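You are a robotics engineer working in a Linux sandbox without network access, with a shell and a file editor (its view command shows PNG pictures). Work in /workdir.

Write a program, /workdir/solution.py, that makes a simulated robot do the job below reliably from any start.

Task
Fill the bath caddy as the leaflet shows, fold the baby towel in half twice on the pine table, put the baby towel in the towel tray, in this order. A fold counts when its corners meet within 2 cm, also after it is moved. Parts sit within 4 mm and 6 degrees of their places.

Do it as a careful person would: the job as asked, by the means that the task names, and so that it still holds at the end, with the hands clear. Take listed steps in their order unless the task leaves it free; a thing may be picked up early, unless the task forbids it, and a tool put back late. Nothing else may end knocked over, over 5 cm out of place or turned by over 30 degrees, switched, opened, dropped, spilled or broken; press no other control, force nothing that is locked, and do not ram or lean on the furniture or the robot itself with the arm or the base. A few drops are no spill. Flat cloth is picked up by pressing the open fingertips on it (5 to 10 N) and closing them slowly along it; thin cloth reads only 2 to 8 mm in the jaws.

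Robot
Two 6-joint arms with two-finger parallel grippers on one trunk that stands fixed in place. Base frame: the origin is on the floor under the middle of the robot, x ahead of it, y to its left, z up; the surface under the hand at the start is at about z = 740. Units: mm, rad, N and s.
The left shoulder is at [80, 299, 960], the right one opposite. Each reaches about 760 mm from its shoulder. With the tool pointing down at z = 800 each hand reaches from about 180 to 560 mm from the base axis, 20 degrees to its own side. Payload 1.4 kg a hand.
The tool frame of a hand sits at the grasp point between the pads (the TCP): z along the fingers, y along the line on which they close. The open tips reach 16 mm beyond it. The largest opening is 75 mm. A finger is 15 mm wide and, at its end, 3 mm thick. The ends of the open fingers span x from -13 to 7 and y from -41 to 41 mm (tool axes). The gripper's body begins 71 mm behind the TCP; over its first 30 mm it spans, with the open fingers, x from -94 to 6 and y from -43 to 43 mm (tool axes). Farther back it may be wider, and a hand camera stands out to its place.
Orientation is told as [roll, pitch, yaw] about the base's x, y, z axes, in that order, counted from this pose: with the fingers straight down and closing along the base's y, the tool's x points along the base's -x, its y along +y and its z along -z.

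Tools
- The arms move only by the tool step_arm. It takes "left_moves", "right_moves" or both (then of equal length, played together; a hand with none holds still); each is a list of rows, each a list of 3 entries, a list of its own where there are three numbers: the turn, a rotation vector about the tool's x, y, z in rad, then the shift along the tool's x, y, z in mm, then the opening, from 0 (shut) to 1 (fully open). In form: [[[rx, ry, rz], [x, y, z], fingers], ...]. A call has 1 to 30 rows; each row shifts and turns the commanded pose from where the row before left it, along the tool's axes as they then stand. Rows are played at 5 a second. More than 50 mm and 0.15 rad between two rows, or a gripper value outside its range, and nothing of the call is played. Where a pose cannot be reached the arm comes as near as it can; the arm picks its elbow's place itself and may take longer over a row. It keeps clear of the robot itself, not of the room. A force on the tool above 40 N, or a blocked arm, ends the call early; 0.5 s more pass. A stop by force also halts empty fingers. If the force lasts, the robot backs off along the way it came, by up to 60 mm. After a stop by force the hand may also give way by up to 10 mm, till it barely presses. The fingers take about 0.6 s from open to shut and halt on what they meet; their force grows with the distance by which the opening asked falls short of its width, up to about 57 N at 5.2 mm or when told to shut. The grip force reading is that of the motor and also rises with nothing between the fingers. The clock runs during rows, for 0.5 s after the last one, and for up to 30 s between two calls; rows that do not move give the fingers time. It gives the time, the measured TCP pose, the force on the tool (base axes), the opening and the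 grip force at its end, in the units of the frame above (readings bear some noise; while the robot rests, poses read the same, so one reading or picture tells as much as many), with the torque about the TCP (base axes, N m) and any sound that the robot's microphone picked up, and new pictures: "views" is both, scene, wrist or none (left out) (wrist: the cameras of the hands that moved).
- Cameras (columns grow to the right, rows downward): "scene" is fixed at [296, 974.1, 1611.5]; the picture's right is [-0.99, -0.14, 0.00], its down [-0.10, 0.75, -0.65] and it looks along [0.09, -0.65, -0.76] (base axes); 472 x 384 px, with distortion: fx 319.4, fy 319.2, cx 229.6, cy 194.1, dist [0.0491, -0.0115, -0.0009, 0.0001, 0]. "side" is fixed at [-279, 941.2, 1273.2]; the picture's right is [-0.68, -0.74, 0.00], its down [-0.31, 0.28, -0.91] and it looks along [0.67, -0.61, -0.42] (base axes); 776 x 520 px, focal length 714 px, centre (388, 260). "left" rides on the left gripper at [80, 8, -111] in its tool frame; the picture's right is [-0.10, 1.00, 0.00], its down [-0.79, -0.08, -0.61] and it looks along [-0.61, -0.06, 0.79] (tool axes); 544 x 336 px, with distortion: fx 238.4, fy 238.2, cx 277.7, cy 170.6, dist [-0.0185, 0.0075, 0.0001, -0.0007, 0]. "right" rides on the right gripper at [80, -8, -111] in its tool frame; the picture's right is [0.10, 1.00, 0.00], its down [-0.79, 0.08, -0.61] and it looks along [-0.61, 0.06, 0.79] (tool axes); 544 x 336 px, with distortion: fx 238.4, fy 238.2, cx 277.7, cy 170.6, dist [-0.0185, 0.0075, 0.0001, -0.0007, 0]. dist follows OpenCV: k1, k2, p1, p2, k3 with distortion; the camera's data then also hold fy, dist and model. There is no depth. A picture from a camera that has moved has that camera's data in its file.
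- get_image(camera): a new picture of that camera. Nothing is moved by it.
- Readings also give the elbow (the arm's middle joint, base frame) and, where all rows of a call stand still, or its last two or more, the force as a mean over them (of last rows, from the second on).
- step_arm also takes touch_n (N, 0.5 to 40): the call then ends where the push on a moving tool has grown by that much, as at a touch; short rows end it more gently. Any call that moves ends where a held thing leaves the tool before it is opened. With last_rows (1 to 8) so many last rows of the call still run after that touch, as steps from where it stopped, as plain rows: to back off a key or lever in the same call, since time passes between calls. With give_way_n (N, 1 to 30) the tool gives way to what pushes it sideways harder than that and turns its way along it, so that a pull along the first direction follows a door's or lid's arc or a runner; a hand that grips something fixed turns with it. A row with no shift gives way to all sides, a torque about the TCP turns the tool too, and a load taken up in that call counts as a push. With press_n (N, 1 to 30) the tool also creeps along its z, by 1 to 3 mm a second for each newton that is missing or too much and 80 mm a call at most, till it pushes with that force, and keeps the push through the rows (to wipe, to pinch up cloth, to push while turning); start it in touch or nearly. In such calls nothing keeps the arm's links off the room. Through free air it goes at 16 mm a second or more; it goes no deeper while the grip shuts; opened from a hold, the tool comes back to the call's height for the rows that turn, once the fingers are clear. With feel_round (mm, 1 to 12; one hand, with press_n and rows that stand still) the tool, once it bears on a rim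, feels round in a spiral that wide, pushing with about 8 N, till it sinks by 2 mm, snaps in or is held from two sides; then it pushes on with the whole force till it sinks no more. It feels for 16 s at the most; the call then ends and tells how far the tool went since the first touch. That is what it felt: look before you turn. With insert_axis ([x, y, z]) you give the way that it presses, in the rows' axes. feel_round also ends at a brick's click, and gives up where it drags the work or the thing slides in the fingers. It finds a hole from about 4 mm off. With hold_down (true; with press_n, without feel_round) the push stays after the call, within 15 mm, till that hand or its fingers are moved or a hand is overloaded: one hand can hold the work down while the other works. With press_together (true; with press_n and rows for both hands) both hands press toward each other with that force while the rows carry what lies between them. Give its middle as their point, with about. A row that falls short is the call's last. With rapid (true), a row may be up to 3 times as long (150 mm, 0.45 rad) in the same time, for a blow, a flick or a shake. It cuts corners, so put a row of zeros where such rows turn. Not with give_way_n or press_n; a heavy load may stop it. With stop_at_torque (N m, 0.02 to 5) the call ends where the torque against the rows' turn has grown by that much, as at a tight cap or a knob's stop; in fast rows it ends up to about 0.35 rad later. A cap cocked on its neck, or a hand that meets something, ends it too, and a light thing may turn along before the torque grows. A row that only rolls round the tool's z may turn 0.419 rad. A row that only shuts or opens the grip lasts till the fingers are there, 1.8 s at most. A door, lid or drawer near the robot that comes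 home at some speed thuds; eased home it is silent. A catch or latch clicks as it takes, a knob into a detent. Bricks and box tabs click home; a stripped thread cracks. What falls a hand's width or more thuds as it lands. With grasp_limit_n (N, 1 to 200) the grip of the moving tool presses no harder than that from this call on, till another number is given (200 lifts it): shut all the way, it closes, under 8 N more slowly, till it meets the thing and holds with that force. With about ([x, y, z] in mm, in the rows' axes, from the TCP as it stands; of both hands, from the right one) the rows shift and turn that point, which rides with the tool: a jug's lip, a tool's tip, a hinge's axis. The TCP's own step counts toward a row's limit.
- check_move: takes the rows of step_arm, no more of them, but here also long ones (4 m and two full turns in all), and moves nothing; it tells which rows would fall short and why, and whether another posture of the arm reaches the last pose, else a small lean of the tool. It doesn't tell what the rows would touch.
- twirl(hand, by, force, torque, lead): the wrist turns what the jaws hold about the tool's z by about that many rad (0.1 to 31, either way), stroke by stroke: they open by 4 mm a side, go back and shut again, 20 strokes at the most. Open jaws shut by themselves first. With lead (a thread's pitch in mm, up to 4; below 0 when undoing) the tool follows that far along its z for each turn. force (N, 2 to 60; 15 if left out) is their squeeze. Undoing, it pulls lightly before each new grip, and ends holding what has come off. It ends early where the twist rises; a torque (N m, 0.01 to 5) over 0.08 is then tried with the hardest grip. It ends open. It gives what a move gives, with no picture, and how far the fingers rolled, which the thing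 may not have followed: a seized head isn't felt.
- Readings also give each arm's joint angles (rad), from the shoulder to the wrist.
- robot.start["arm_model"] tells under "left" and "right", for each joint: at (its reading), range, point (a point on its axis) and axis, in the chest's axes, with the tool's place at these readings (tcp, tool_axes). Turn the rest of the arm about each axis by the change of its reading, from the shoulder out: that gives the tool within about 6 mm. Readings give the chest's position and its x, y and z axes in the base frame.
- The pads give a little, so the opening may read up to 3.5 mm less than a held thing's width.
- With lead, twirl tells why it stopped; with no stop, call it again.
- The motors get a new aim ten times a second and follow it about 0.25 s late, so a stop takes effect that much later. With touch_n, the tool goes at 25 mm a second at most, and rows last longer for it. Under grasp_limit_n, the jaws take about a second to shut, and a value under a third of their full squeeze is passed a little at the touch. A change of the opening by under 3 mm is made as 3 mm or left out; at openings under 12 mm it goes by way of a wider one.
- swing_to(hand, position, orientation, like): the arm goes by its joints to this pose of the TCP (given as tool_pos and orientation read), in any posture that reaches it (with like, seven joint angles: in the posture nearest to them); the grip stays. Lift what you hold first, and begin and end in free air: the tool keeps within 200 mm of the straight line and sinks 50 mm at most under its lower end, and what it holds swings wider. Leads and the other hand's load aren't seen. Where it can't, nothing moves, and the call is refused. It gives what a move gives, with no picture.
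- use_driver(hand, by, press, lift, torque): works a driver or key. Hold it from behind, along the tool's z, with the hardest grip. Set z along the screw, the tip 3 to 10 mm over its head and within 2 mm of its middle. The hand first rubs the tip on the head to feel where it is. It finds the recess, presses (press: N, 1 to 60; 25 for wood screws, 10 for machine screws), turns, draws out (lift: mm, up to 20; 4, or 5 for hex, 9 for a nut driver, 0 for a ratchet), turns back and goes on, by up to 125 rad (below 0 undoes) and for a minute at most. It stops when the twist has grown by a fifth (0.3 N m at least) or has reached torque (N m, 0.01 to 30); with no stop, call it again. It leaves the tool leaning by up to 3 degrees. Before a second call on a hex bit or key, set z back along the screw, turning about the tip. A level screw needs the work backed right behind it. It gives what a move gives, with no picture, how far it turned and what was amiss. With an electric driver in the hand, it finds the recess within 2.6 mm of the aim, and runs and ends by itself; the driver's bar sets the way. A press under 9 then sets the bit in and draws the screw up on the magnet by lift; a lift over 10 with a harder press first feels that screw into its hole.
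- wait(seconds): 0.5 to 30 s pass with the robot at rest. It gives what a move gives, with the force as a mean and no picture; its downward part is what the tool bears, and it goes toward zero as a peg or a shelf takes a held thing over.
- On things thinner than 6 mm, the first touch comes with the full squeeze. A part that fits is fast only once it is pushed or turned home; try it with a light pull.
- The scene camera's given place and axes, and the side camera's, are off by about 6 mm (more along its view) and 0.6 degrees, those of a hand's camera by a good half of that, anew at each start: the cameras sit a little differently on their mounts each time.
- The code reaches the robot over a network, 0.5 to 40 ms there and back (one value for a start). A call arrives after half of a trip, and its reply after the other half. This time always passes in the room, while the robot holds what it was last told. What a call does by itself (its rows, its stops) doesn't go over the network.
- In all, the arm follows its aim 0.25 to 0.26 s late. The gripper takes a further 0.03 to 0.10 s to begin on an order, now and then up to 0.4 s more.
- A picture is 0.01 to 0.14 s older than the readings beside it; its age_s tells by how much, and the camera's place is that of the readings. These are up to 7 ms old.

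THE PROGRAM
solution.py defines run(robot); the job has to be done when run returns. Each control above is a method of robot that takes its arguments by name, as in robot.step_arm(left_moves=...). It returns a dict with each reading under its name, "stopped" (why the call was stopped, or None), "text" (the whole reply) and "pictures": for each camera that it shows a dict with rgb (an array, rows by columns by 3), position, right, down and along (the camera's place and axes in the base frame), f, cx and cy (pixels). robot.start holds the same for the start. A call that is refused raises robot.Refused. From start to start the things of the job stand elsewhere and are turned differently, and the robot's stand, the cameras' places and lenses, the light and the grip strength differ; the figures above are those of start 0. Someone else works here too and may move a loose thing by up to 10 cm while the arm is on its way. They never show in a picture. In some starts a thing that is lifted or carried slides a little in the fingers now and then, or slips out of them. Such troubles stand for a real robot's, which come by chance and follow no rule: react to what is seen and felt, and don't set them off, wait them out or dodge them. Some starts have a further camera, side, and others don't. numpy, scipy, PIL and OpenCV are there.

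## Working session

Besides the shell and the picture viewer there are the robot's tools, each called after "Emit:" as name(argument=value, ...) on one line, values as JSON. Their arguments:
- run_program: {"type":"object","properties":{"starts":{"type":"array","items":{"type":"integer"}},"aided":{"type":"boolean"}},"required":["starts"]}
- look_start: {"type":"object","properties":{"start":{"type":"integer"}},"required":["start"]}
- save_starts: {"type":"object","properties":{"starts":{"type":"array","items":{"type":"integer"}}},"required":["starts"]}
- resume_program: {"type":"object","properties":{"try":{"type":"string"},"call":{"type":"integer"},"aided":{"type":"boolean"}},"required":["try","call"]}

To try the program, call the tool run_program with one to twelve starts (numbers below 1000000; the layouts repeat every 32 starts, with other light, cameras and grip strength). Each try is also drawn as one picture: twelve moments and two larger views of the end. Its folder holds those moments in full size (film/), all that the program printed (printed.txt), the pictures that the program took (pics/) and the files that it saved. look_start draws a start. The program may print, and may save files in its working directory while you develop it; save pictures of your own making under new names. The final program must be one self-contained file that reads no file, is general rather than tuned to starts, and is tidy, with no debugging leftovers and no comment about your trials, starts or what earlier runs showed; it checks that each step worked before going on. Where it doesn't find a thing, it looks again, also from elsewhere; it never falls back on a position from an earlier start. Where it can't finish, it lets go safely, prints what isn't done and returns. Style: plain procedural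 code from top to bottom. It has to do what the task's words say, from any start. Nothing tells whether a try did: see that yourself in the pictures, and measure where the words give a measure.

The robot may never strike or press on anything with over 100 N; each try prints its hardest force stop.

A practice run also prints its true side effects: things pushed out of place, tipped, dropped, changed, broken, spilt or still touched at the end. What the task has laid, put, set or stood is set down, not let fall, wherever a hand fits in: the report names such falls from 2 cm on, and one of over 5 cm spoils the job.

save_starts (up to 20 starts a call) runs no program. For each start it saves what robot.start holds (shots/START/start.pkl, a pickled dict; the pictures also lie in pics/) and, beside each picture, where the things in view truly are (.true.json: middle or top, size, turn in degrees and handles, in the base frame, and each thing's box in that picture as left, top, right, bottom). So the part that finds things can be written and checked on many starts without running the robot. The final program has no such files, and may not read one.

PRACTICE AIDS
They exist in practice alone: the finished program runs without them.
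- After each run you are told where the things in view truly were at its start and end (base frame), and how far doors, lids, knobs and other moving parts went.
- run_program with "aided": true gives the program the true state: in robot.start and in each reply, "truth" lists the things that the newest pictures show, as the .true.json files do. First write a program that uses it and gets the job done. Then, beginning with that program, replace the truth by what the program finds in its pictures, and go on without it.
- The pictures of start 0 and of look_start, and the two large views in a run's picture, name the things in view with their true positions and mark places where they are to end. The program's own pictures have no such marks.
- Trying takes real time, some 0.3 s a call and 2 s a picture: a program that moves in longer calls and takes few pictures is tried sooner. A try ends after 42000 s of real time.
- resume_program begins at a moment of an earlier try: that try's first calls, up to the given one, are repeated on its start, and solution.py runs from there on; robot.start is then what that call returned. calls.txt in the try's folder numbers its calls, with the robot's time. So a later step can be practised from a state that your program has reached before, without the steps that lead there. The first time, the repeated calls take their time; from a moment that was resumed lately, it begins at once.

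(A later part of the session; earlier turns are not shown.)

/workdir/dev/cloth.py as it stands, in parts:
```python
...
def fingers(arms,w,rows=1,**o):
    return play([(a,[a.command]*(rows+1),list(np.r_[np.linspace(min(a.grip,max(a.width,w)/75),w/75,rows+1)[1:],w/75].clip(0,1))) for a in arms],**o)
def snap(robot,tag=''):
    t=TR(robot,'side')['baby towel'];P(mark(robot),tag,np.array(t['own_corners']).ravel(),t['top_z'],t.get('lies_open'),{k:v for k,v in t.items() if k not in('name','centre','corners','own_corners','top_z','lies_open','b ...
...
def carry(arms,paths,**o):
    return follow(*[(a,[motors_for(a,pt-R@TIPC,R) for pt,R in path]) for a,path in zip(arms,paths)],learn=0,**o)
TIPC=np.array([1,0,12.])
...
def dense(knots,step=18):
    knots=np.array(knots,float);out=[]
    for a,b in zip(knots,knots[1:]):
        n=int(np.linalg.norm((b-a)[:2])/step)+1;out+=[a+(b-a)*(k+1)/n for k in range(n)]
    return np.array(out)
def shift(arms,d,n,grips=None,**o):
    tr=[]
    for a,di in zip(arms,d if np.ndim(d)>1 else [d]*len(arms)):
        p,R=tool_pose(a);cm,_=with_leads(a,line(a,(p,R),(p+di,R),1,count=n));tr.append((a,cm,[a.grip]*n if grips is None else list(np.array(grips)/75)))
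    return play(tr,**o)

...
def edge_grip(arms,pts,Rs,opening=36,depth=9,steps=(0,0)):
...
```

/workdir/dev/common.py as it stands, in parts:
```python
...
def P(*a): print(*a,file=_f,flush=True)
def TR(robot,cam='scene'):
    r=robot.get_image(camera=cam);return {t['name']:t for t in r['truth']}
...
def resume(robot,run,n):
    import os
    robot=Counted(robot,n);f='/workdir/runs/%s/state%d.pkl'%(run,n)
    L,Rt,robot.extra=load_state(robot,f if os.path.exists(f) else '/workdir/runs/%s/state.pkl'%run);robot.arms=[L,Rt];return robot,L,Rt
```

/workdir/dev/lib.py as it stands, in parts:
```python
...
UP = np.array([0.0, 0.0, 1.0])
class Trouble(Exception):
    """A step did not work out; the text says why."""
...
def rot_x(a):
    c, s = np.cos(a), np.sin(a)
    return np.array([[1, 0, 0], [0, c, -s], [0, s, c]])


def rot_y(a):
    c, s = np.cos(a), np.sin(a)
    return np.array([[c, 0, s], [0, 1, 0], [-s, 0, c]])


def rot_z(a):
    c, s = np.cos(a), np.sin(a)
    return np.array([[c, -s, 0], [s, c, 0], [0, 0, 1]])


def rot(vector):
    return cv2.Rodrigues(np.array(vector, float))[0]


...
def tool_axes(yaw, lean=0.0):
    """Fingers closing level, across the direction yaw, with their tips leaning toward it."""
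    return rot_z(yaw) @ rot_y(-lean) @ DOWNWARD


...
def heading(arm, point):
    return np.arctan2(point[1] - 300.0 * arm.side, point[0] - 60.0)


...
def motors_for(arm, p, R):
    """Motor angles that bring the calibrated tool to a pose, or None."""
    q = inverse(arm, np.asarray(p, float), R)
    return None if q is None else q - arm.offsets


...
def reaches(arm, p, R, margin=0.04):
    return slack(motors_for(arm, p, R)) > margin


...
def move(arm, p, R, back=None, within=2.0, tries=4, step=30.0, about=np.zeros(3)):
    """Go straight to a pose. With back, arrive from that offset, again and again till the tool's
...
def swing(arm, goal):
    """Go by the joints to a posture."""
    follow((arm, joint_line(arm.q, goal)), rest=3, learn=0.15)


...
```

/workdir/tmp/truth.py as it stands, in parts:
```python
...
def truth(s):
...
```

```bash
cd /workdir; cat dev/common.py dev/cloth.py dev/tail_x.py dev/build.sh
```

```text
import pickle,time,sys,json
sys.path.insert(0,'/workdir/tmp')
np.set_printoptions(precision=1,suppress=True,linewidth=220)
_f=open('log.txt','w')
def P(*a): print(*a,file=_f,flush=True)
def TR(robot,cam='scene'):
    r=robot.get_image(camera=cam);return {t['name']:t for t in r['truth']}
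def save_state(robot,L,Rt,extra=None):
    pickle.dump(([{k:v for k,v in vars(a).items() if k!='robot'} for a in(L,Rt)],extra),open('state.pkl','wb'))
def load_state(robot,path):
    d,extra=pickle.load(open(path,'rb'));return Record(robot=robot,**d[0]),Record(robot=robot,**d[1]),extra
def setup(robot):
    L,Rt=new_arm(robot,'left'),new_arm(robot,'right')
    swing(Rt,motors_for(Rt,[300,-330,1000],tool_axes(0,.1)))
    cad=find_caddy(L);cad=calibrate(L,cad,[100,100,300],8);P('L',L.offsets*1e3,L.shift,L.mount[0],L.trim*1e3,cad[0])
    swing(L,motors_for(L,[200,600,1000],tool_axes(1.1,0)))
    c2=calibrate(Rt,cad,[.5,.5,2],7);P('R',Rt.offsets*1e3,Rt.shift,Rt.mount[0],Rt.trim*1e3,c2[0])
    swing(Rt,motors_for(Rt,[300,-330,1000],tool_axes(0,.1)))
    return L,Rt,cad
def corners(robot,cam='side'):
    t=TR(robot,cam)['baby towel'];return np.array(t['own_corners'],float)
def jac(arm):
    p,R,points,axes=chain(arm,arm.q);return np.vstack([np.cross(axes,p-points).T,axes.T])
class Counted:
    def __init__(s,r,n=0): s.r=r;s.n=n;s.start=r.start;s.Refused=r.Refused;s.arms=None;s.extra=None
    def __getattr__(s,k):
        f=getattr(s.r,k)
        def g(**kw):
            s.n+=1;s.last=f(**kw);return s.last
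        return g
def mark(robot):
    pickle.dump(([{k:v for k,v in vars(a).items() if k!='robot'} for a in robot.arms],robot.extra),open('state%d.pkl'%robot.n,'wb'));return robot.n
def resume(robot,run,n):
    import os
    robot=Counted(robot,n);f='/workdir/runs/%s/state%d.pkl'%(run,n)
    L,Rt,robot.extra=load_state(robot,f if os.path.exists(f) else '/workdir/runs/%s/state.pkl'%run);robot.arms=[L,Rt];return robot,L,Rt

def tip_of(R): return np.array([7.0 if R[2,0]<-0.03 else 1.0,0,16])
def least_lean(arm,pt,yaw,margin=0.1):
    for lean in np.arange(0,1.3,0.05):
        R=tool_axes(yaw,lean)
        if all(reaches(arm,pt+h*UP-R@tip_of(R),R,margin) for h in(-12,50)): return lean
def go(arms,poses,step=30,**o):
    n=max(len(line(a,tool_pose(a),ps,step)) for a,ps in zip(arms,poses))
    return follow(*[(a,line(a,tool_pose(a),ps,step,count=n)) for a,ps in zip(arms,poses)],**o)
def fingers(arms,w,rows=1,**o):
    return play([(a,[a.command]*(rows+1),list(np.r_[np.linspace(min(a.grip,max(a.width,w)/75),w/75,rows+1)[1:],w/75].clip(0,1))) for a in arms],**o)
def snap(robot,tag=''):
    t=TR(robot,'side')['baby towel'];P(mark(robot),tag,np.array(t['own_corners']).ravel(),t['top_z'],t.get('lies_open'),{k:v for k,v in t.items() if k not in('name','centre','corners','own_corners','top_z','lies_open','box')});return np.array(t['own_corners'],float)
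def pinch(arms,pts,Rs,opening=40,depth=14,rows=16):
    ps=[pt-R@tip_of(R) for pt,R in zip(pts,Rs)]
    for a in arms: a.grip=opening/75
    go(arms,[(p+50*UP,R) for p,R in zip(ps,Rs)])
    go(arms,[(p+8*UP,R) for p,R in zip(ps,Rs)],step=10,learn=.6)
    P('miss',[miss(a,p+8*UP,R) for a,p,R in zip(arms,ps,Rs)])
    follow(*[(a,line(a,(p+8*UP,R),(p-depth*UP-0.8*depth*R[:,2]*[1,1,0],R),5,count=5)) for a,p,R in zip(arms,ps,Rs)],learn=0,rest=2)
    P('pressed',[miss(a,p,R) for a,p,R in zip(arms,ps,Rs)])
    snap(arms[0].robot,'pressed')
    try: fingers(arms,0,rows)
    except Trouble as e:
        P('STOP',e,[a.width for a in arms]);fingers(arms,0,1)
    P('width',[a.width for a in arms],[miss(a,p,R) for a,p,R in zip(arms,ps,Rs)])
    return ps
def carry(arms,paths,**o):
    return follow(*[(a,[motors_for(a,pt-R@TIPC,R) for pt,R in path]) for a,path in zip(arms,paths)],learn=0,**o)
TIPC=np.array([1,0,12.])
def frame_of(c):
    ey=c[0]-c[1];ey[2]=0;ey/=np.linalg.norm(ey);ex=np.cross(ey,UP);o=(c[0]+c[1])/2;o[2]=740;return o,ex,ey,np.arctan2(ex[1],ex[0])
def report(c):
    o,ex,ey,yaw=frame_of(c);P('   L',(c[3]-c[0])@np.array([ex,ey,UP]).T,'R',(c[2]-c[1])@np.array([ex,ey,UP]).T)
def tips(arms): return [tool_pose(a)[0]+tool_pose(a)[1]@TIPC for a in arms]
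def lean_of(a): return np.arcsin(np.clip(-tool_pose(a)[1][2,0],-1,1))
def dense(knots,step=18):
    knots=np.array(knots,float);out=[]
    for a,b in zip(knots,knots[1:]):
        n=int(np.linalg.norm((b-a)[:2])/step)+1;out+=[a+(b-a)*(k+1)/n for k in range(n)]
    return np.array(out)
def shift(arms,d,n,grips=None,**o):
    tr=[]
    for a,di in zip(arms,d if np.ndim(d)>1 else [d]*len(arms)):
        p,R=tool_pose(a);cm,_=with_leads(a,line(a,(p,R),(p+di,R),1,count=n));tr.append((a,cm,[a.grip]*n if grips is None else list(np.array(grips)/75)))
    return play(tr,**o)

def axes_for(a,pt,yaw,toward,least=0.0,margin=.08):
    for l in np.arange(least,1.3,.02):
        R=rot_z(toward)@rot_y(-l)@tool_axes(yaw-toward)
        if reaches(a,pt-R@TIPC,R,margin): return R
    raise Trouble('no lean')
def pinch1(a,pt,R,opening,depth,steps,limit=None):
    p=pt-R@tip_of(R);a.grip=opening/75;stops=0
    move(a,p+40*UP,R);move(a,p+8*UP,R,12*UP,within=1.5,tries=2)
    def press(): follow((a,line(a,(p+3*UP,R),(p-depth*UP,R),5,count=3)),learn=0,rest=1)
    press();z=miss(a,p,R)
    o={} if limit is None else dict(grasp_limit_n=limit)
    for w in steps:
        try: play([(a,[a.command],[w/75])],**o)
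        except Trouble as e:
            stops+=1;a.grip=w/75;press()
    if limit: play([(a,[a.command]*2,[0,0])],grasp_limit_n=200)
    return p,stops,z,miss(a,p,R)
def edge_grip(arms,pts,Rs,opening=36,depth=9,steps=(0,0)):
    ps=[pt-R@tip_of(R) for pt,R in zip(pts,Rs)]
    for a in arms: a.grip=opening/75
    go(arms,[(p+50*UP,R) for p,R in zip(ps,Rs)])
    go(arms,[(p+10*UP,R) for p,R in zip(ps,Rs)],step=10,learn=.6)
    def press(): follow(*[(a,line(a,(p+5*UP,R),(p-depth*(UP+.3*rot_z(heading(a,p))[:,0]),R),5,count=3)) for a,p,R in zip(arms,ps,Rs)],learn=0,rest=1)
    press();z=[miss(a,p,R) for a,p,R in zip(arms,ps,Rs)]
    for w in steps:
        try: play([(a,[a.command],[w/75]) for a in arms])
        except Trouble as e:
            P('STOP',w,e)
    P('grip',z,[a.width for a in arms],[miss(a,p,R) for a,p,R in zip(arms,ps,Rs)])

def fold1(robot,L,Rt,side=25,far=452):
    c=snap(robot,'start');arms=[L,Rt];o,ex,ey,yaw=frame_of(c);S=(1,-1)
    pts=[c[0]+6*ex-19*ey,c[1]+6*ex+19*ey]
    for p in pts:p[2]=743
    def ax(s,yaw,scoop): return rot_z(yaw)@rot_y(-scoop)@tool_axes(-s*np.pi/2,.06)
    Rs=[ax(s,yaw,.1) for s in S]
    go(arms,[(p+200*UP+[0,s*40,0],R) for p,R,s in zip(pts,Rs,S)])
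    edge_grip(arms,pts,Rs);c2=snap(robot,'pinched')
    def seg(K,tag):
        paths=[[],[]]
        for u,h,v,y in dense(K):
            for a,s,path in zip(arms,S,paths):
                pt=np.array([u,0,740+h])+[0,v,0]+rot_z(y)[:,1]*s*109
                for l in np.arange(0,1.2,.02):
                    R=ax(s,y,l)
                    if reaches(a,pt-R@TIPC,R,.08): break
                path.append((pt,R))
        carry(arms,paths);c=snap(robot,tag);P([(a.width,t-p[-1][0],p[-1][1][:,2]*100) for a,t,p in zip(arms,tips(arms),paths)]);return c
    m=np.mean(tips(arms),0);v=o[1]+side
    c=seg([[m[0],8,m[1],yaw],[m[0]-5,20,v,0],[215,25,v,0],[215,150,v,0]],'slid')
    o,ex,ey,y=frame_of(c[::-1])
    f=lambda u,h:[(o+u*ex)[0],h,(o+u*ex)[1],y]
    seg([[215,150,v,0],f(-169,158),f(-50,46),f(-12,24)],'end')
    fingers(arms,24,1);shift(arms,30*UP,3);shift(arms,[100*UP-[70,0,0],100*UP-[70,50,0]],4)
    swing(L,motors_for(L,[300,330,1000],tool_axes(0,.1)));c=snap(robot,'up');report(c[::-1]);return c
def fold2(robot,A,inset=60,tilt=.3,inner=24,peak=122,slide=90):
    c=snap(robot,'start2');o,ex,ey,yaw=frame_of(c[::-1])
    R=rot_z(yaw)@rot_x(tilt)@tool_axes(0,0)
    pt=o-inset*ex+(-130+inner-18)*ey+4*UP
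    swing(A,motors_for(A,pt+170*UP,R))
    edge_grip([A],[pt],[R]);c=snap(robot,'grip2')
    def seg2(K,tag):
        path=[]
        for v,h in dense(K):
            p=o-inset*ex+v*ey+h*UP;path.append((p,axes_for(A,p,yaw,heading(A,p),0.05)))
        carry([A],[path]);c=snap(robot,tag);P(A.width,tips([A])[0]-path[-1][0],path[-1][1][:,2]*100);return c
    c=seg2([[-122,12],[-122,40],[-slide-15,peak-5]],'slid2')
    vf=((c[0]+c[3])/2-o)@ey;P(vf)
    seg2([[-slide-15,peak-5],[vf-130,peak]],'top2')
    seg2([[vf-130,peak],[vf-45,50],[vf-12,34]],'end2')
    fingers([A],26,1);shift([A],30*UP,3);shift([A],120*UP+[-40,-150,0],4);c=snap(robot,'up');P((c-c[3])@np.array([ex,ey,UP]).T)

def fold2b(robot,A,K,inset=82,tilt=.3,inner=26,snaps=()):
    c=snap(robot,'start2');o,ex,ey,yaw=frame_of(c[::-1])
    R=rot_z(yaw)@rot_x(tilt)@tool_axes(0,0)
    pt=o-inset*ex+(-130+inner-18)*ey+4*UP
    swing(A,motors_for(A,pt+170*UP,R))
    edge_grip([A],[pt],[R]);c=snap(robot,'grip2')
    lay2(robot,A,(o,ex,ey,yaw),K,inset)
def lay2(robot,A,F,K,inset):
    o,ex,ey,yaw=F
    for k in range(len(K)-1):
        path=[]
        for v,h,roll in dense(K[k:k+2]):
            p=o-inset*ex+v*ey+h*UP
            for l in np.arange(0,1.3,.02):
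                hd=heading(A,p);R=rot_z(hd)@rot_y(-l)@rot_z(yaw-hd)@rot_x(roll)@tool_axes(0,0)
                if reaches(A,p-R@TIPC,R,.08): break
            path.append((p,R))
        carry([A],[path]);c=snap(robot,'k%d'%k);P(A.width,tips([A])[0]-path[-1][0],path[-1][1][:,2]*100)
    fingers([A],26,1);shift([A],30*UP,3);shift([A],120*UP+[-40,-150,0],4);c=snap(robot,'up');P((c-c[3])@np.array([ex,ey,UP]).T)
def run(robot):
    robot,L,Rt=resume(robot,'035_start10',71)
    fold2b(robot,Rt,[[-120,12,.3],[-65,65,0],[0,122,0],[65,72,0],[112,36,0]])
#!/bin/bash
# build.sh [tail files...] : concatenates src parts and dev tails into solution.py
cd /workdir; cat src/p*.py "$@" > solution.py; python3 -c "import ast;ast.parse(open('/workdir/solution.py').read())"; cat src/p*.py > dev/lib.py
```

```bash
cd /workdir; cat tmp/last.sh tmp/crop.sh tmp/truth.py tmp/mont.py; ls runs | tail -5; ls runs/036_start10 runs/036_start10/pics | head -60; cat runs/036_start10/log.txt; python3 -c "
import sys;sys.path.insert(0,'tmp')
from truth import *
import pprint
for k,v in truth(10).items(): print(k,v)
"
```

```text
#!/bin/bash
# last.sh [cols width glob] : log of the newest run and a montage of its pictures
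d=$(ls -d /workdir/runs/* | sort | tail -1); echo $d; cat $d/log.txt 2>/dev/null
if [ -n "$1" ]; then cd $d/pics; python3 /workdir/tmp/mont.py /workdir/tmp/a.png $1 $2 $(ls $3 | grep -v '^000_' | tail -${4:-16}); fi
#!/bin/bash
# crop.sh cols x0 y0 x1 y1 zoom glob n
d=$(ls -d /workdir/runs/* | sort | tail -1); echo $d; cat $d/log.txt 2>/dev/null
cd $d/pics; python3 - "$@" <<'F'
import sys,glob,cv2
sys.path.insert(0,'/workdir/tmp')
from mont import mont
cols,x0,y0,x1,y1=map(int,sys.argv[1:6]);z=float(sys.argv[6])
fs=[f for f in sorted(glob.glob(sys.argv[7])) if not f.startswith('000_')][-int(sys.argv[8]):]
ims=[]
for f in fs:
    i=cv2.resize(cv2.imread(f)[y0:y1,x0:x1],None,fx=z,fy=z,interpolation=cv2.INTER_CUBIC);cv2.putText(i,f,(3,14),0,.45,(0,0,255),1);ims.append(i)
cv2.imwrite('/workdir/tmp/a.png',mont(ims,cols))
F
import json,os,pickle,numpy as np
def truth(s):
    th={}
    for c in ['scene','side','left','right']:
        f=f'/workdir/shots/{s}/pics/000_{c}.true.json'
        if os.path.exists(f):
            for t in json.load(open(f))['things']:
                key=t['name']
                if key=='caddy divider':
                    th.setdefault('divs',{})[tuple(t['centre'])]=t; continue
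                th.setdefault(key,t)
    return th
def start(s): return pickle.load(open(f'/workdir/shots/{s}/start.pkl','rb'))
import cv2,sys,numpy as np
def mont(ims,cols,w=None):
    if w is None: w=max(i.shape[1] for i in ims)
    ims=[cv2.resize(i,(w,int(i.shape[0]*w/i.shape[1])),interpolation=cv2.INTER_AREA if i.shape[1]>w else cv2.INTER_CUBIC) for i in ims]
    h=max(i.shape[0] for i in ims)
    rows=(len(ims)+cols-1)//cols
    o=np.zeros((rows*h,cols*w,3),np.uint8)
    for k,i in enumerate(ims): o[k//cols*h:k//cols*h+i.shape[0],k%cols*w:k%cols*w+w]=i
    return o
if __name__=='__main__':
    out,cols,w=sys.argv[1],int(sys.argv[2]),int(sys.argv[3])
    ims=[]
    for f in sys.argv[4:]:
        i=cv2.imread(f)
        i=cv2.resize(i,(w,int(i.shape[0]*w/i.shape[1])),interpolation=cv2.INTER_AREA if i.shape[1]>w else cv2.INTER_CUBIC)
        cv2.putText(i,'/'.join(f.split('/')[-3:]),(3,14),0,0.45,(0,0,255),1); ims.append(i)
    cv2.imwrite(out,mont(ims,cols,w))
032_start10
033_start10
034_start10
035_start10
036_start10
runs/036_start10:
calls.txt
film
film.png
log.txt
pics
printed.txt
solution.py
state72.pkl
state79.pkl
state81.pkl
state83.pkl
state85.pkl
state87.pkl
state91.pkl

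runs/036_start10/pics:
089_side.json
089_side.png
090_side.json
090_side.png
098_side.json
098_side.png
101_side.json
101_side.png
103_side.json
103_side.png
105_side.json
105_side.png
107_side.json
107_side.png
112_side.json
112_side.png
72 start2 [471. 232. 750. 476. -18. 758. 474. -21. 743. 466. 239. 743.] 758.0 0.51 {}
grip [array([ 0.4, -3.1,  0.1])] [4.6] [array([ 1.1, -3.6, -2.4])]
79 grip2 [471. 222. 750. 469. -31. 756. 470. -28. 743. 467. 232. 743.] 769.0 0.5 {}
81 k0 [471. 224. 750. 460.  18. 826. 461.  15. 813. 466. 233. 743.] 826.0 0.4 {}
4.1 [0.1 9.2 4.7] [   0.    0. -100.]
83 k1 [471. 224. 750. 450.  65. 872. 452.  62. 861. 466. 233. 743.] 872.0 0.31 {}
4.1 [-2.  -3.6 -6.9] [ 12.5  15.5 -98. ]
85 k2 [471. 224. 750. 447. 129. 830. 451. 124. 818. 466. 233. 743.] 830.0 0.28 {}
4.1 [-1.3 -4.2 -3.8] [ 19.   27.4 -94.3]
87 k3 [472. 225. 750. 443. 182. 807. 450. 174. 794. 468. 234. 743.] 807.0 0.25 {}
4.1 [ 0.2 -7.  -3.5] [ 23.6  37.6 -89.6]
91 up [473. 226. 749. 474. 247. 743. 469. 226. 764. 469. 235. 743.] 772.0 0.28 {}
[[ 3.7 -9.1  6. ]
 [ 5.4 11.8  0. ]
 [-0.3 -9.  21. ]
 [ 0.   0.   0. ]]
bath caddy {'name': 'bath caddy', 'centre': [509.0, 408.0, 760.0], 'size': [266.0, 142.0, 40.0], 'yaw': -90.0, 'tilt': 0, 'foot_top_z': [740.0, 780.0], 'box': [171, 192, 224, 274]}
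bath foam bottle {'name': 'bath foam bottle', 'centre': [640.0, 632.0, 802.0], 'size': [40.0, 40.0, 125.0], 'yaw': 59.0, 'tilt': 0, 'foot_top_z': [740.0, 865.0], 'box': [132, 282, 155, 316]}
shampoo bottle {'name': 'shampoo bottle', 'centre': [447.0, 669.0, 799.0], 'size': [37.0, 37.0, 118.0], 'yaw': 23.0, 'tilt': 0, 'foot_top_z': [740.0, 858.0], 'box': [215, 292, 230, 325]}
body milk bottle {'name': 'body milk bottle', 'centre': [631.0, 406.0, 794.0], 'size': [34.0, 34.0, 108.0], 'yaw': -1.0, 'tilt': 0, 'foot_top_z': [740.0, 848.0], 'box': [148, 211, 163, 240]}
massage oil bottle {'name': 'massage oil bottle', 'centre': [287.0, 553.0, 789.0], 'size': [30.0, 30.0, 98.0], 'yaw': -96.0, 'tilt': 0, 'foot_top_z': [740.0, 838.0], 'box': [273, 250, 287, 277]}
divs {(318.0, 673.0, 769.0): {'name': 'caddy divider', 'centre': [318.0, 673.0, 769.0], 'size': [4.0, 74.0, 46.0], 'yaw': -83.0, 'tilt': 0, 'foot_top_z': [746.0, 792.0]}, (325.0, 622.0, 769.0): {'name': 'caddy divider', 'centre': [325.0, 622.0, 769.0], 'size': [4.0, 74.0, 46.0], 'yaw': -83.0, 'tilt': 0, 'foot_top_z': [746.0, 792.0]}}
baby soap {'name': 'baby soap', 'centre': [361.0, 499.0, 752.0], 'size': [52.0, 36.0, 24.0], 'yaw': -90.0, 'tilt': 0, 'foot_top_z': [740.0, 764.0], 'box': [243, 246, 257, 265]}
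cream jar {'name': 'cream jar', 'centre': [613.0, 723.0, 763.0], 'size': [46.0, 46.0, 47.0], 'yaw': -1.0, 'tilt': 0, 'foot_top_z': [740.0, 787.0], 'box': [141, 328, 164, 355]}
little duck {'name': 'little duck', 'centre': [292.0, 465.0, 764.0], 'size': [51.0, 38.0, 49.0], 'yaw': 53.0, 'tilt': 0, 'foot_top_z': [740.0, 789.0], 'box': [265, 234, 280, 251]}
baby hairbrush {'name': 'baby hairbrush', 'centre': [305.0, 357.0, 805.0], 'size': [20.0, 28.0, 120.0], 'yaw': -74.0, 'tilt': 0, 'foot_top_z': [745.0, 865.0], 'box': [262, 201, 268, 213]}
bath thermometer {'name': 'bath thermometer', 'centre': [363.0, 377.0, 797.0], 'size': [13.0, 13.0, 104.0], 'yaw': -74.0, 'tilt': 0, 'foot_top_z': [745.0, 849.0], 'box': [243, 199, 248, 219]}
baby towel {'name': 'baby towel', 'centre': [440.0, 95.0, 745.0], 'corners': [[278.0, 233.0, 743.0], [266.0, -26.0, 743.0], [602.0, -21.0, 743.0], [616.0, 205.0, 743.0]], 'top_z': 770.0, 'own_corners': [[278.0, 233.0, 743.0], [266.0, -26.0, 743.0], [602.0, -21.0, 743.0], [616.0, 205.0, 743.0]], 'lies_open': 0.96, 'box': [166, 142, 260, 188]}
pine table {'name': 'pine table', 'top': [645.0, 250.0, 740.0], 'size': [1380.0, 780.0], 'yaw': -90.0}
towel tray {'name': 'towel tray', 'top': [416.0, -143.0, 744.0], 'size': [176.0, 216.0], 'yaw': -85.0}
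brush block {'name': 'brush block', 'centre': [334.0, 368.0, 756.0], 'size': [44.0, 104.0, 32.0], 'yaw': -74.0, 'tilt': 0, 'foot_top_z': [740.0, 772.0], 'box': [236, 206, 273, 230]}
```

View /workdir/start0/pics/000_side.png

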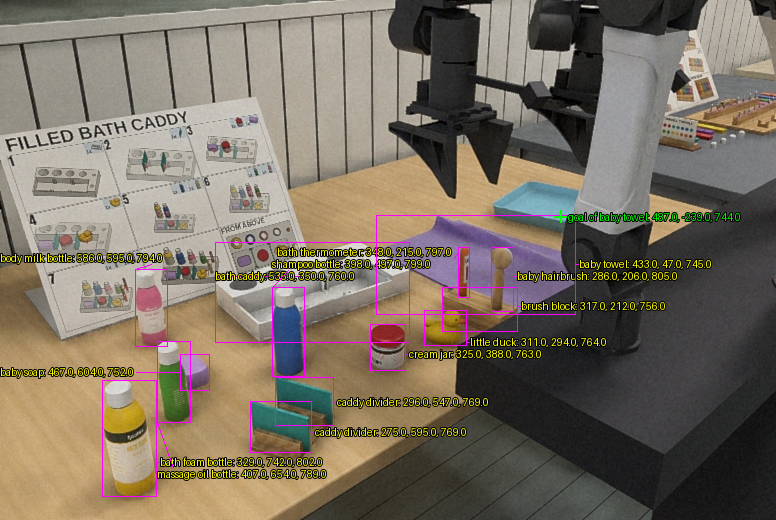

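```bash
cd /workdir; cat >> dev/cloth.py <<'E'

def pairmax(c): return max(np.linalg.norm((a-b)[:2]) for a in c for b in c)
def to_tray(robot,A,inner=28,tilt=.3,opening=50,depth=9,lay=None):
    T=TR(robot,'side');t=T['baby towel'];P(t);tray=TR(robot,'scene')['towel tray']
    c=np.array(t['own_corners'],float);box=np.array(t['corners'],float)
    yaw=0.0;ex,ey=rot_z(yaw)[:,0],rot_z(yaw)[:,1]
    ymin=np.sort(box[:,1])[:2].mean();xm=box[:,0].mean()
    R=rot_z(yaw)@rot_x(tilt)@tool_axes(0,0)
    pt=np.array([xm,ymin+inner-opening/2,744.])
    swing(A,motors_for(A,pt+170*UP,R))
    edge_grip([A],[pt],[R],opening=opening,depth=depth);c=snap(robot,'grip3');P(pairmax(c))
    def way(K,o,yaw,tag):
        path=[]
        for v,h,roll in dense(K):
            p=o+v*rot_z(yaw)[:,1]+h*UP
            for l in np.arange(0,1.3,.02):
                hd=heading(A,p);R=rot_z(hd)@rot_y(-l)@rot_z(yaw-hd)@rot_x(roll)@tool_axes(0,0)
                if reaches(A,p-R@TIPC,R,.08): break
            path.append((p,R))
        carry([A],[path]);c=snap(robot,tag);P(A.width,pairmax(c))
    o=np.array([xm,ymin,740.])
    way([[5,10,tilt],[40,80,0]],o,yaw,'l1');way([[40,80,0],[70,200,0]],o,yaw,'l2')
    ty=np.radians(tray['yaw']+90);o2=np.array(tray['top'],float)
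    R=tool_axes(ty,0);move(A,o2+rot_z(ty)@[0,35,200],R);c=snap(robot,'over');P(pairmax(c))
    K=lay or [[35,200,0],[35,135,0],[-20,80,0],[-62,26,0]]
    for k in range(len(K)-1): way(K[k:k+2],o2,ty,'d%d'%k)
    fingers([A],A.width+22,1);shift([A],40*UP,3);shift([A],120*UP+[-40,-150,0],4);c=snap(robot,'up');P(pairmax(c),(np.array(TR(robot,'side')['baby towel']['corners'])-o2)@rot_z(ty))
E
cat > dev/tail_x.py <<'E'
def run(robot):
    robot,L,Rt=resume(robot,'036_start10',91)
    to_tray(robot,Rt)
E
dev/build.sh dev/common.py dev/cloth.py dev/tail_x.py
```

```text
(no output)
```

Emit:
resume_program(try="036_start10", call=91, aided=true)

```text
start 10: the program crashed; ended at 132 s after 2 calls; force stops 0; side effects: none; picture: runs/037_start10/film.png
truly, at the start (base frame, mm): bath caddy middle [509.0, 408.0, 760.0], turned -90.0 degrees; bath foam bottle middle [640.0, 632.0, 802.0], turned 59.0 degrees; shampoo bottle middle [447.0, 669.0, 799.0], turned 23.0 degrees; body milk bottle middle [631.0, 406.0, 794.0], turned -1.0 degrees; massage oil bottle middle [287.0, 553.0, 789.0], turned -96.0 degrees; caddy divider middle [318.0, 673.0, 769.0], turned -83.0 degrees; caddy divider middle [325.0, 622.0, 769.0], turned -83.0 degrees; baby soap middle [361.0, 499.0, 752.0], turned -90.0 degrees; cream jar middle [613.0, 723.0, 763.0], turned -1.0 degrees; little duck middle [292.0, 465.0, 764.0], turned 53.0 degrees; baby hairbrush middle [305.0, 357.0, 805.0], turned -74.0 degrees; bath thermometer middle [363.0, 377.0, 797.0], turned -74.0 degrees; baby towel middle [440.0, 95.0, 745.0], its own corners [[278.0, 233.0, 743.0], [266.0, -26.0, 743.0], [602.0, -21.0, 743.0], [616.0, 205.0, 743.0]], 96% lying open; pine table top [645.0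, 250.0, 740.0], turned -90.0 degrees; towel tray top [416.0, -143.0, 744.0], turned -85.0 degrees; brush block middle [334.0, 368.0, 756.0], turned -74.0 degrees
truly, at the end (base frame, mm): bath caddy middle [509.0, 408.0, 760.0], turned -90.0 degrees; bath foam bottle middle [640.0, 632.0, 802.0], turned 59.0 degrees; shampoo bottle middle [447.0, 669.0, 799.0], turned 23.0 degrees; body milk bottle middle [631.0, 406.0, 794.0], turned -1.0 degrees; massage oil bottle middle [287.0, 553.0, 789.0], turned -96.0 degrees; caddy divider middle [318.0, 673.0, 769.0], turned -83.0 degrees; caddy divider middle [325.0, 622.0, 769.0], turned -83.0 degrees; baby soap middle [361.0, 499.0, 752.0], turned -90.0 degrees; cream jar middle [613.0, 723.0, 763.0], turned -1.0 degrees; little duck middle [292.0, 465.0, 764.0], turned 53.0 degrees; baby hairbrush middle [305.0, 357.0, 805.0], turned -74.0 degrees; bath thermometer middle [363.0, 377.0, 797.0], turned -74.0 degrees; baby towel middle [394.0, 174.0, 752.0], its own corners [[473.0, 226.0, 749.0], [474.0, 247.0, 743.0], [469.0, 226.0, 764.0], [469.0, 235.0, 743.0]], 28% lying open; pine table top [645.0, 250.0, 740.0], turned -90.0 degrees; towel tray top [416.0, -144.0, 744.0], turned -85.0 degrees; brush block middle [334.0, 368.0, 756.0], turned -74.0 degrees
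Traceback (most recent call last):
  File "solution.py", line 779, in run
    to_tray(robot,Rt)
    ~~~~~~~^^^^^^^^^^
  File "solution.py", line 759, in to_tray
    swing(A,motors_for(A,pt+170*UP,R))
    ~~~~~^^^^^^^^^^^^^^^^^^^^^^^^^^^^^
  File "solution.py", line 299, in swing
    follow((arm, joint_line(arm.q, goal)), rest=3, learn=0.15)
                 ~~~~~~~~~~^^^^^^^^^^^^^
  File "solution.py", line 293, in joint_line
    count = int(np.abs(goal - start).max() / step) + 1
                       ~~~~~^~~~~~~
TypeError: unsupported operand type(s) for -: 'NoneType' and 'float'
```

```bash
cd /workdir; tmp/crop.sh 3 380 100 700 330 1.6 '*side.png' 10
```

```text
/workdir/runs/037_start10
{'name': 'baby towel', 'centre': [394.0, 174.0, 752.0], 'corners': [[474.0, 247.0, 743.0], [312.0, 233.0, 765.0], [308.0, 118.0, 747.0], [475.0, 108.0, 752.0]], 'top_z': 772.0, 'own_corners': [[473.0, 226.0, 749.0], [474.0, 247.0, 743.0], [469.0, 226.0, 764.0], [469.0, 235.0, 743.0]], 'lies_open': 0.28}
```

View /workdir/tmp/a.png

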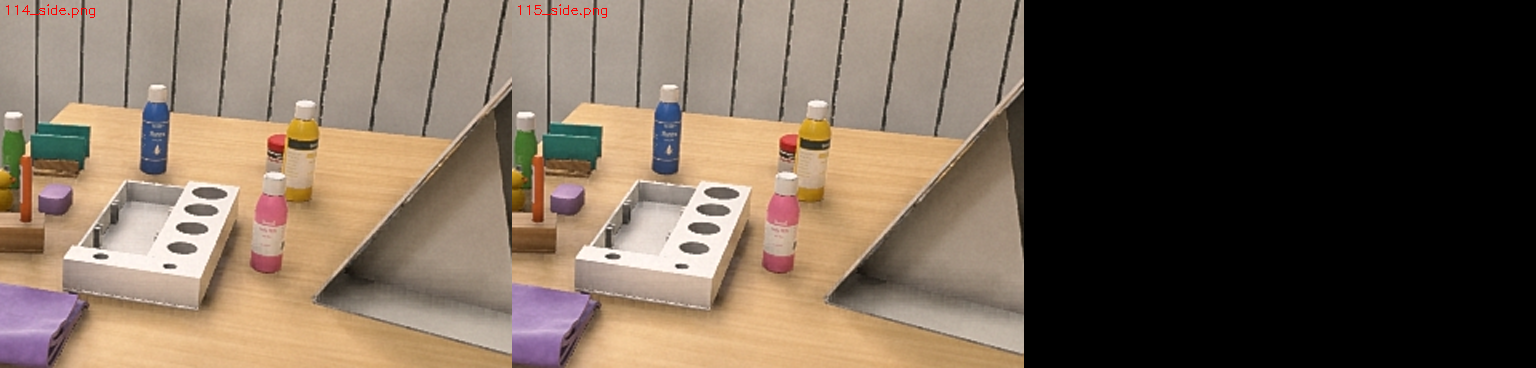

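```bash
cd /workdir; python3 - <<'E'
s=open('dev/cloth.py').read()
s=s.replace("""    R=rot_z(yaw)@rot_x(tilt)@tool_axes(0,0)
    pt=np.array([xm,ymin+inner-opening/2,744.])
    swing(A,motors_for(A,pt+170*UP,R))""","""    pt=np.array([xm,ymin+inner-opening/2,744.])
    for l in np.arange(0,1.3,.02):
        hd=heading(A,pt);R=rot_z(hd)@rot_y(-l)@rot_z(yaw-hd)@rot_x(max(tilt-l*np.sin(hd-yaw),0))@tool_axes(0,0)
        if reaches(A,pt-R@TIPC,R,.1) and reaches(A,pt+170*UP,R,.05): break
    P('lean',l,R[:,2]*100);tilt=max(tilt-l*np.sin(hd-yaw),0)
    swing(A,motors_for(A,pt+170*UP,R))""")
open('dev/cloth.py','w').write(s)
E
dev/build.sh dev/common.py dev/cloth.py dev/tail_x.py
```

```text
(no output)
```

Emit:
resume_program(try="036_start10", call=91, aided=true)

```text
start 10: the program ran to its end; ended at 158 s after 26 calls; force stops 0; side effects: none; picture: runs/038_start10/film.png
truly, at the start (base frame, mm): bath caddy middle [509.0, 408.0, 760.0], turned -90.0 degrees; bath foam bottle middle [640.0, 632.0, 802.0], turned 59.0 degrees; shampoo bottle middle [447.0, 669.0, 799.0], turned 23.0 degrees; body milk bottle middle [631.0, 406.0, 794.0], turned -1.0 degrees; massage oil bottle middle [287.0, 553.0, 789.0], turned -96.0 degrees; caddy divider middle [318.0, 673.0, 769.0], turned -83.0 degrees; caddy divider middle [325.0, 622.0, 769.0], turned -83.0 degrees; baby soap middle [361.0, 499.0, 752.0], turned -90.0 degrees; cream jar middle [613.0, 723.0, 763.0], turned -1.0 degrees; little duck middle [292.0, 465.0, 764.0], turned 53.0 degrees; baby hairbrush middle [305.0, 357.0, 805.0], turned -74.0 degrees; bath thermometer middle [363.0, 377.0, 797.0], turned -74.0 degrees; baby towel middle [440.0, 95.0, 745.0], its own corners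 [[278.0, 233.0, 743.0], [266.0, -26.0, 743.0], [602.0, -21.0, 743.0], [616.0, 205.0, 743.0]], 96% lying open; pine table top [645.0, 250.0, 740.0], turned -90.0 degrees; towel tray top [416.0, -143.0, 744.0], turned -85.0 degrees; brush block middle [334.0, 368.0, 756.0], turned -74.0 degrees
truly, at the end (base frame, mm): bath caddy middle [509.0, 408.0, 760.0], turned -90.0 degrees; bath foam bottle middle [640.0, 632.0, 802.0], turned 59.0 degrees; shampoo bottle middle [447.0, 669.0, 799.0], turned 23.0 degrees; body milk bottle middle [631.0, 406.0, 794.0], turned -1.0 degrees; massage oil bottle middle [287.0, 553.0, 789.0], turned -96.0 degrees; caddy divider middle [318.0, 673.0, 769.0], turned -83.0 degrees; caddy divider middle [325.0, 622.0, 769.0], turned -83.0 degrees; baby soap middle [361.0, 499.0, 752.0], turned -90.0 degrees; cream jar middle [613.0, 723.0, 763.0], turned -1.0 degrees; little duck middle [292.0, 465.0, 764.0], turned 53.0 degrees; baby hairbrush middle [305.0, 357.0, 805.0], turned -74.0 degrees; bath thermometer middle [363.0, 377.0, 797.0], turned -74.0 degrees; baby towel middle [414.0, -171.0, 759.0], its own corners [[483.0, -117.0, 753.0], [480.0, -85.0, 747.0], [493.0, -117.0, 766.0], [479.0, -108.0, 747.0]], 28% lying open; pine table top [645.0, 250.0, 740.0], turned -90.0 degrees; towel tray top [416.0, -144.0, 744.0], turned -85.0 degrees; brush block middle [334.0, 368.0, 756.0], turned -74.0 degrees
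```

```bash
cd /workdir; tmp/crop.sh 3 0 150 480 480 1.1 '*side.png' 9
```

```text
/workdir/runs/038_start10
{'name': 'baby towel', 'centre': [394.0, 174.0, 752.0], 'corners': [[474.0, 247.0, 743.0], [312.0, 233.0, 765.0], [308.0, 118.0, 747.0], [475.0, 108.0, 752.0]], 'top_z': 772.0, 'own_corners': [[473.0, 226.0, 749.0], [474.0, 247.0, 743.0], [469.0, 226.0, 764.0], [469.0, 235.0, 743.0]], 'lies_open': 0.28}
lean 0.14 [  8.5  29.5 -95.2]
grip [array([ 0.9, -0.7, -3.3])] [8.8] [array([-1.9, -7. , -5.9])]
100 grip3 [474. 215. 749. 475. 237. 743. 470. 214. 766. 470. 224. 743.] 781.0 0.26 {}
23.53720459187964
102 l1 [477. 212. 750. 480. 239. 743. 480. 211. 763. 473. 222. 743.] 847.0 0.2 {}
7.7 28.0
104 l2 [464. 154. 836. 466. 170. 811. 478. 178. 863. 469. 141. 817.] 958.0 0.14 {}
7.7 38.07886552931954
106 over [ 480. -112.  821.  474. -104.  795.  491.  -87.  843.  480. -120.  803.] 947.0 0.12 {}
34.785054261852174
108 d0 [ 480. -115.  772.  474. -111.  747.  491.  -92.  794.  480. -123.  754.] 898.0 0.13 {}
7.5 32.89376840679705
110 d1 [ 483. -123.  753.  484.  -92.  747.  493. -125.  765.  481. -114.  747.] 841.0 0.19 {}
7.5 34.20526275297414
112 d2 [ 483. -118.  753.  480.  -87.  747.  493. -119.  766.  479. -109.  747.] 795.0 0.25 {}
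7.5 34.539832078341085
116 up [ 483. -117.  753.  480.  -85.  747.  493. -117.  766.  479. -108.  747.] 780.0 0.28 {}
34.539832078341085 [[ 68.9  53.2   3. ]
 [-78.2  47.   15. ]
 [-85.9 -86.8  20. ]
 [ 75.6 -87.9  18. ]]
```

View /workdir/tmp/a.png

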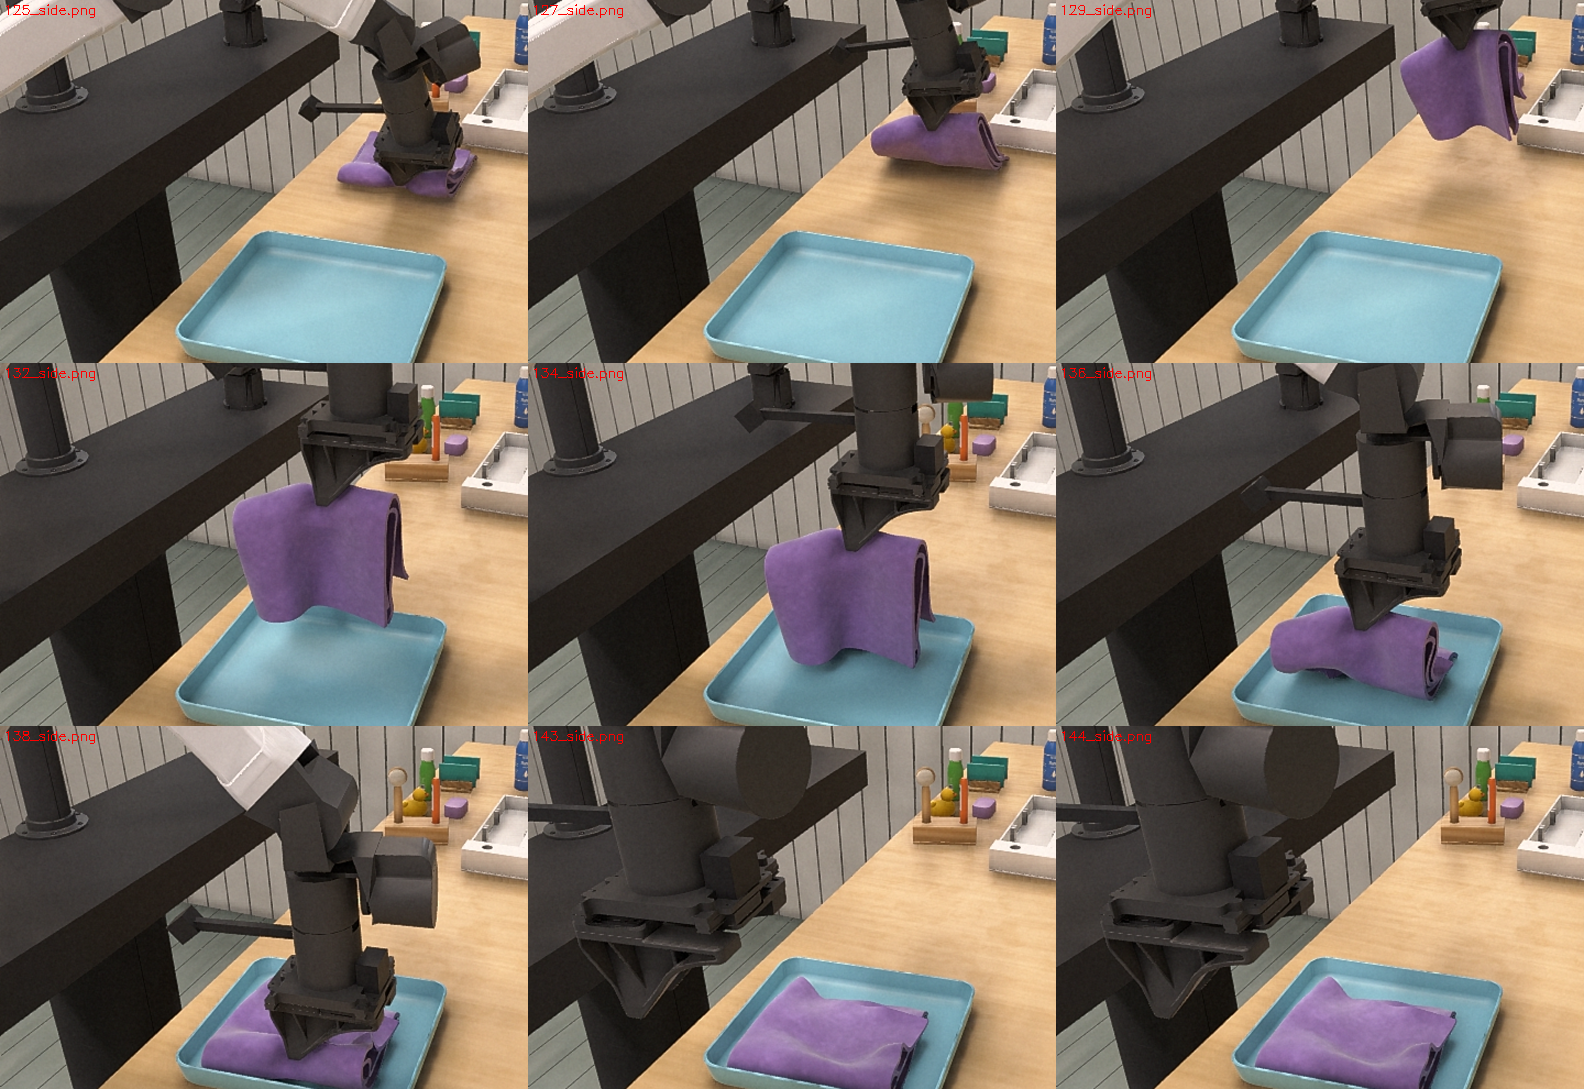

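```bash
cd /workdir; cat >> dev/cloth.py <<'E'

def lean_axes(A,p,yaw,inward,tilt,high=0):
    """closing along inward (unit xy), tips tilted at least tilt toward it"""
    for l in np.arange(0,1.3,.02):
        hd=heading(A,p);h=rot_z(hd)[:,0];extra=max(tilt-l*(h@inward),0)
        R=rot(l*np.cross(h,UP)+extra*np.cross(inward,UP))@tool_axes(yaw,0)
        if reaches(A,p-R@TIPC,R,.08) and reaches(A,p+high*UP,R,.05): return R
    raise Trouble('lean')
def to_tray2(robot,A,edge='right',off=0,inner=28,tilt=.3,opening=50,depth=9,up=None,lay=None):
    T=TR(robot,'side');t=T['baby towel'];tray=TR(robot,'scene')['towel tray']
    c=np.array(t['own_corners'],float);box=np.array(t['corners'],float)
    if edge=='right':
        o=np.array([box[:,0].mean()+off,np.sort(box[:,1])[:2].mean(),740.]);a=np.pi/2;ln=130
    else:
        o=np.array([np.sort(box[:,0])[:2].mean(),box[:,1].mean()+off,740.]);a=0;ln=165
    yaw=0 if edge=='right' else np.pi/2
    e=rot_z(a)[:,0]
    pt=o+(inner-opening/2)*e+4*UP;R=lean_axes(A,pt,yaw,e,tilt,170);P(R[:,2]*100)
    swing(A,motors_for(A,pt+170*UP,R))
    edge_grip([A],[pt],[R],opening=opening,depth=depth);c=snap(robot,'grip3');P(pairmax(c))
    def way(K,o,turn,tag):
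        path=[];e=rot_z(a+turn)[:,0]
        for v,h,roll in dense(K):
            p=o+v*e+h*UP;path.append((p,lean_axes(A,p,yaw+turn,e,roll)))
        carry([A],[path]);c=snap(robot,tag);P(A.width,pairmax(c))
    way([[5,10,tilt],[40,80,0]],o,0,'l1');way([[40,80,0],[70,ln+70,0]],o,0,'l2')
    ty=np.radians(tray['yaw']+90);o2=np.array(tray['top'],float)+rot_z(ty)@([off,0,0] if edge=='right' else [0,off,0])
    e=rot_z(a+ty)[:,0];s=ln/2-20
    move(A,o2+s*e+(ln+70)*UP,tool_axes(yaw+ty,0));c=snap(robot,'over');P(pairmax(c))
    K=[[s,ln+70,0],[s,ln+5,0],[-10,ln*.6,0],[-ln/2+14,26,0]]
    for k in range(len(K)-1): way(K[k:k+2],o2,ty,'d%d'%k)
    fingers([A],A.width+22,1);shift([A],40*UP,3);shift([A],120*UP+[-40,-150,0],4);c=snap(robot,'up');P(pairmax(c),(np.array(TR(robot,'side')['baby towel']['corners'])-tray['top'])@rot_z(ty))
E
cat > dev/tail_x.py <<'E'
def run(robot):
    robot,L,Rt=resume(robot,'036_start10',91)
    to_tray2(robot,Rt,'near',0,inner=30,tilt=.4,opening=54)
E
dev/build.sh dev/common.py dev/cloth.py dev/tail_x.py
```

```text
(no output)
```

Emit:
resume_program(try="036_start10", call=91, aided=true)

```text
start 10: the program crashed; ended at 148 s after 13 calls; force stops 0; side effects: bp towel is still touched; picture: runs/039_start10/film.png
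truly, at the start (base frame, mm): bath caddy middle [509.0, 408.0, 760.0], turned -90.0 degrees; bath foam bottle middle [640.0, 632.0, 802.0], turned 59.0 degrees; shampoo bottle middle [447.0, 669.0, 799.0], turned 23.0 degrees; body milk bottle middle [631.0, 406.0, 794.0], turned -1.0 degrees; massage oil bottle middle [287.0, 553.0, 789.0], turned -96.0 degrees; caddy divider middle [318.0, 673.0, 769.0], turned -83.0 degrees; caddy divider middle [325.0, 622.0, 769.0], turned -83.0 degrees; baby soap middle [361.0, 499.0, 752.0], turned -90.0 degrees; cream jar middle [613.0, 723.0, 763.0], turned -1.0 degrees; little duck middle [292.0, 465.0, 764.0], turned 53.0 degrees; baby hairbrush middle [305.0, 357.0, 805.0], turned -74.0 degrees; bath thermometer middle [363.0, 377.0, 797.0], turned -74.0 degrees; baby towel middle [440.0, 95.0, 745.0], its own corners [[278.0, 233.0, 743.0], [266.0, -26.0, 743.0], [602.0, -21.0, 743.0], [616.0, 205.0, 743.0]], 96% lying open; pine table top [645.0, 250.0, 740.0], turned -90.0 degrees; towel tray top [416.0, -143.0, 744.0], turned -85.0 degrees; brush block middle [334.0, 368.0, 756.0], turned -74.0 degrees
truly, at the end (base frame, mm): bath caddy middle [509.0, 408.0, 760.0], turned -90.0 degrees; bath foam bottle middle [640.0, 632.0, 802.0], turned 59.0 degrees; shampoo bottle middle [447.0, 669.0, 799.0], turned 23.0 degrees; body milk bottle middle [631.0, 406.0, 794.0], turned -1.0 degrees; massage oil bottle middle [287.0, 553.0, 789.0], turned -96.0 degrees; caddy divider middle [318.0, 673.0, 769.0], turned -83.0 degrees; caddy divider middle [325.0, 622.0, 769.0], turned -83.0 degrees; baby soap middle [361.0, 499.0, 752.0], turned -90.0 degrees; cream jar middle [613.0, 723.0, 763.0], turned -1.0 degrees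; little duck middle [292.0, 465.0, 764.0], turned 53.0 degrees; baby hairbrush middle [305.0, 357.0, 805.0], turned -74.0 degrees; bath thermometer middle [363.0, 377.0, 797.0], turned -74.0 degrees; baby towel middle [373.0, 182.0, 847.0], its own corners [[409.0, 210.0, 747.0], [292.0, 211.0, 822.0], [356.0, 266.0, 854.0], [405.0, 204.0, 743.0]], 13% lying open; pine table top [645.0, 250.0, 740.0], turned -90.0 degrees; towel tray top [416.0, -144.0, 744.0], turned -85.0 degrees; brush block middle [334.0, 368.0, 756.0], turned -74.0 degrees
Traceback (most recent call last):
  File "solution.py", line 814, in run
    to_tray2(robot,Rt,'near',0,inner=30,tilt=.4,opening=54)
    ~~~~~~~~^^^^^^^^^^^^^^^^^^^^^^^^^^^^^^^^^^^^^^^^^^^^^^^
  File "solution.py", line 808, in to_tray2
    move(A,o2+s*e+(ln+70)*UP,tool_axes(yaw+ty,0));c=snap(robot,'over');P(pairmax(c))
    ~~~~^^^^^^^^^^^^^^^^^^^^^^^^^^^^^^^^^^^^^^^^^
  File "solution.py", line 277, in move
    follow((arm, line(arm, tool_pose(arm), (p, R), step, about)))
                 ~~~~^^^^^^^^^^^^^^^^^^^^^^^^^^^^^^^^^^^^^^^^^^
  File "solution.py", line 258, in line
    raise Trouble("a pose is out of reach")
<run_path>.Trouble: a pose is out of reach
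```

```bash
cd /workdir; tmp/crop.sh 3 0 150 480 480 1.0 '*side.png' 9
```

```text
/workdir/runs/039_start10
[ 38.7  18.8 -90.3]
grip [array([ 0.8, -2.5, -8.9])] [4.1] [array([-3.1, -6.7, -6.7])]
100 grip3 [466. 226. 748. 467. 248. 743. 449. 235. 765. 463. 235. 743.] 778.0 0.27 {}
22.20360331117452
102 l1 [470. 224. 749. 472. 246. 743. 457. 231. 763. 467. 234. 743.] 844.0 0.27 {}
3.1 22.090722034374522
104 l2 [409. 210. 747. 292. 211. 822. 356. 266. 854. 405. 204. 743.] 991.0 0.13 {}
3.1 117.00427342623003
```

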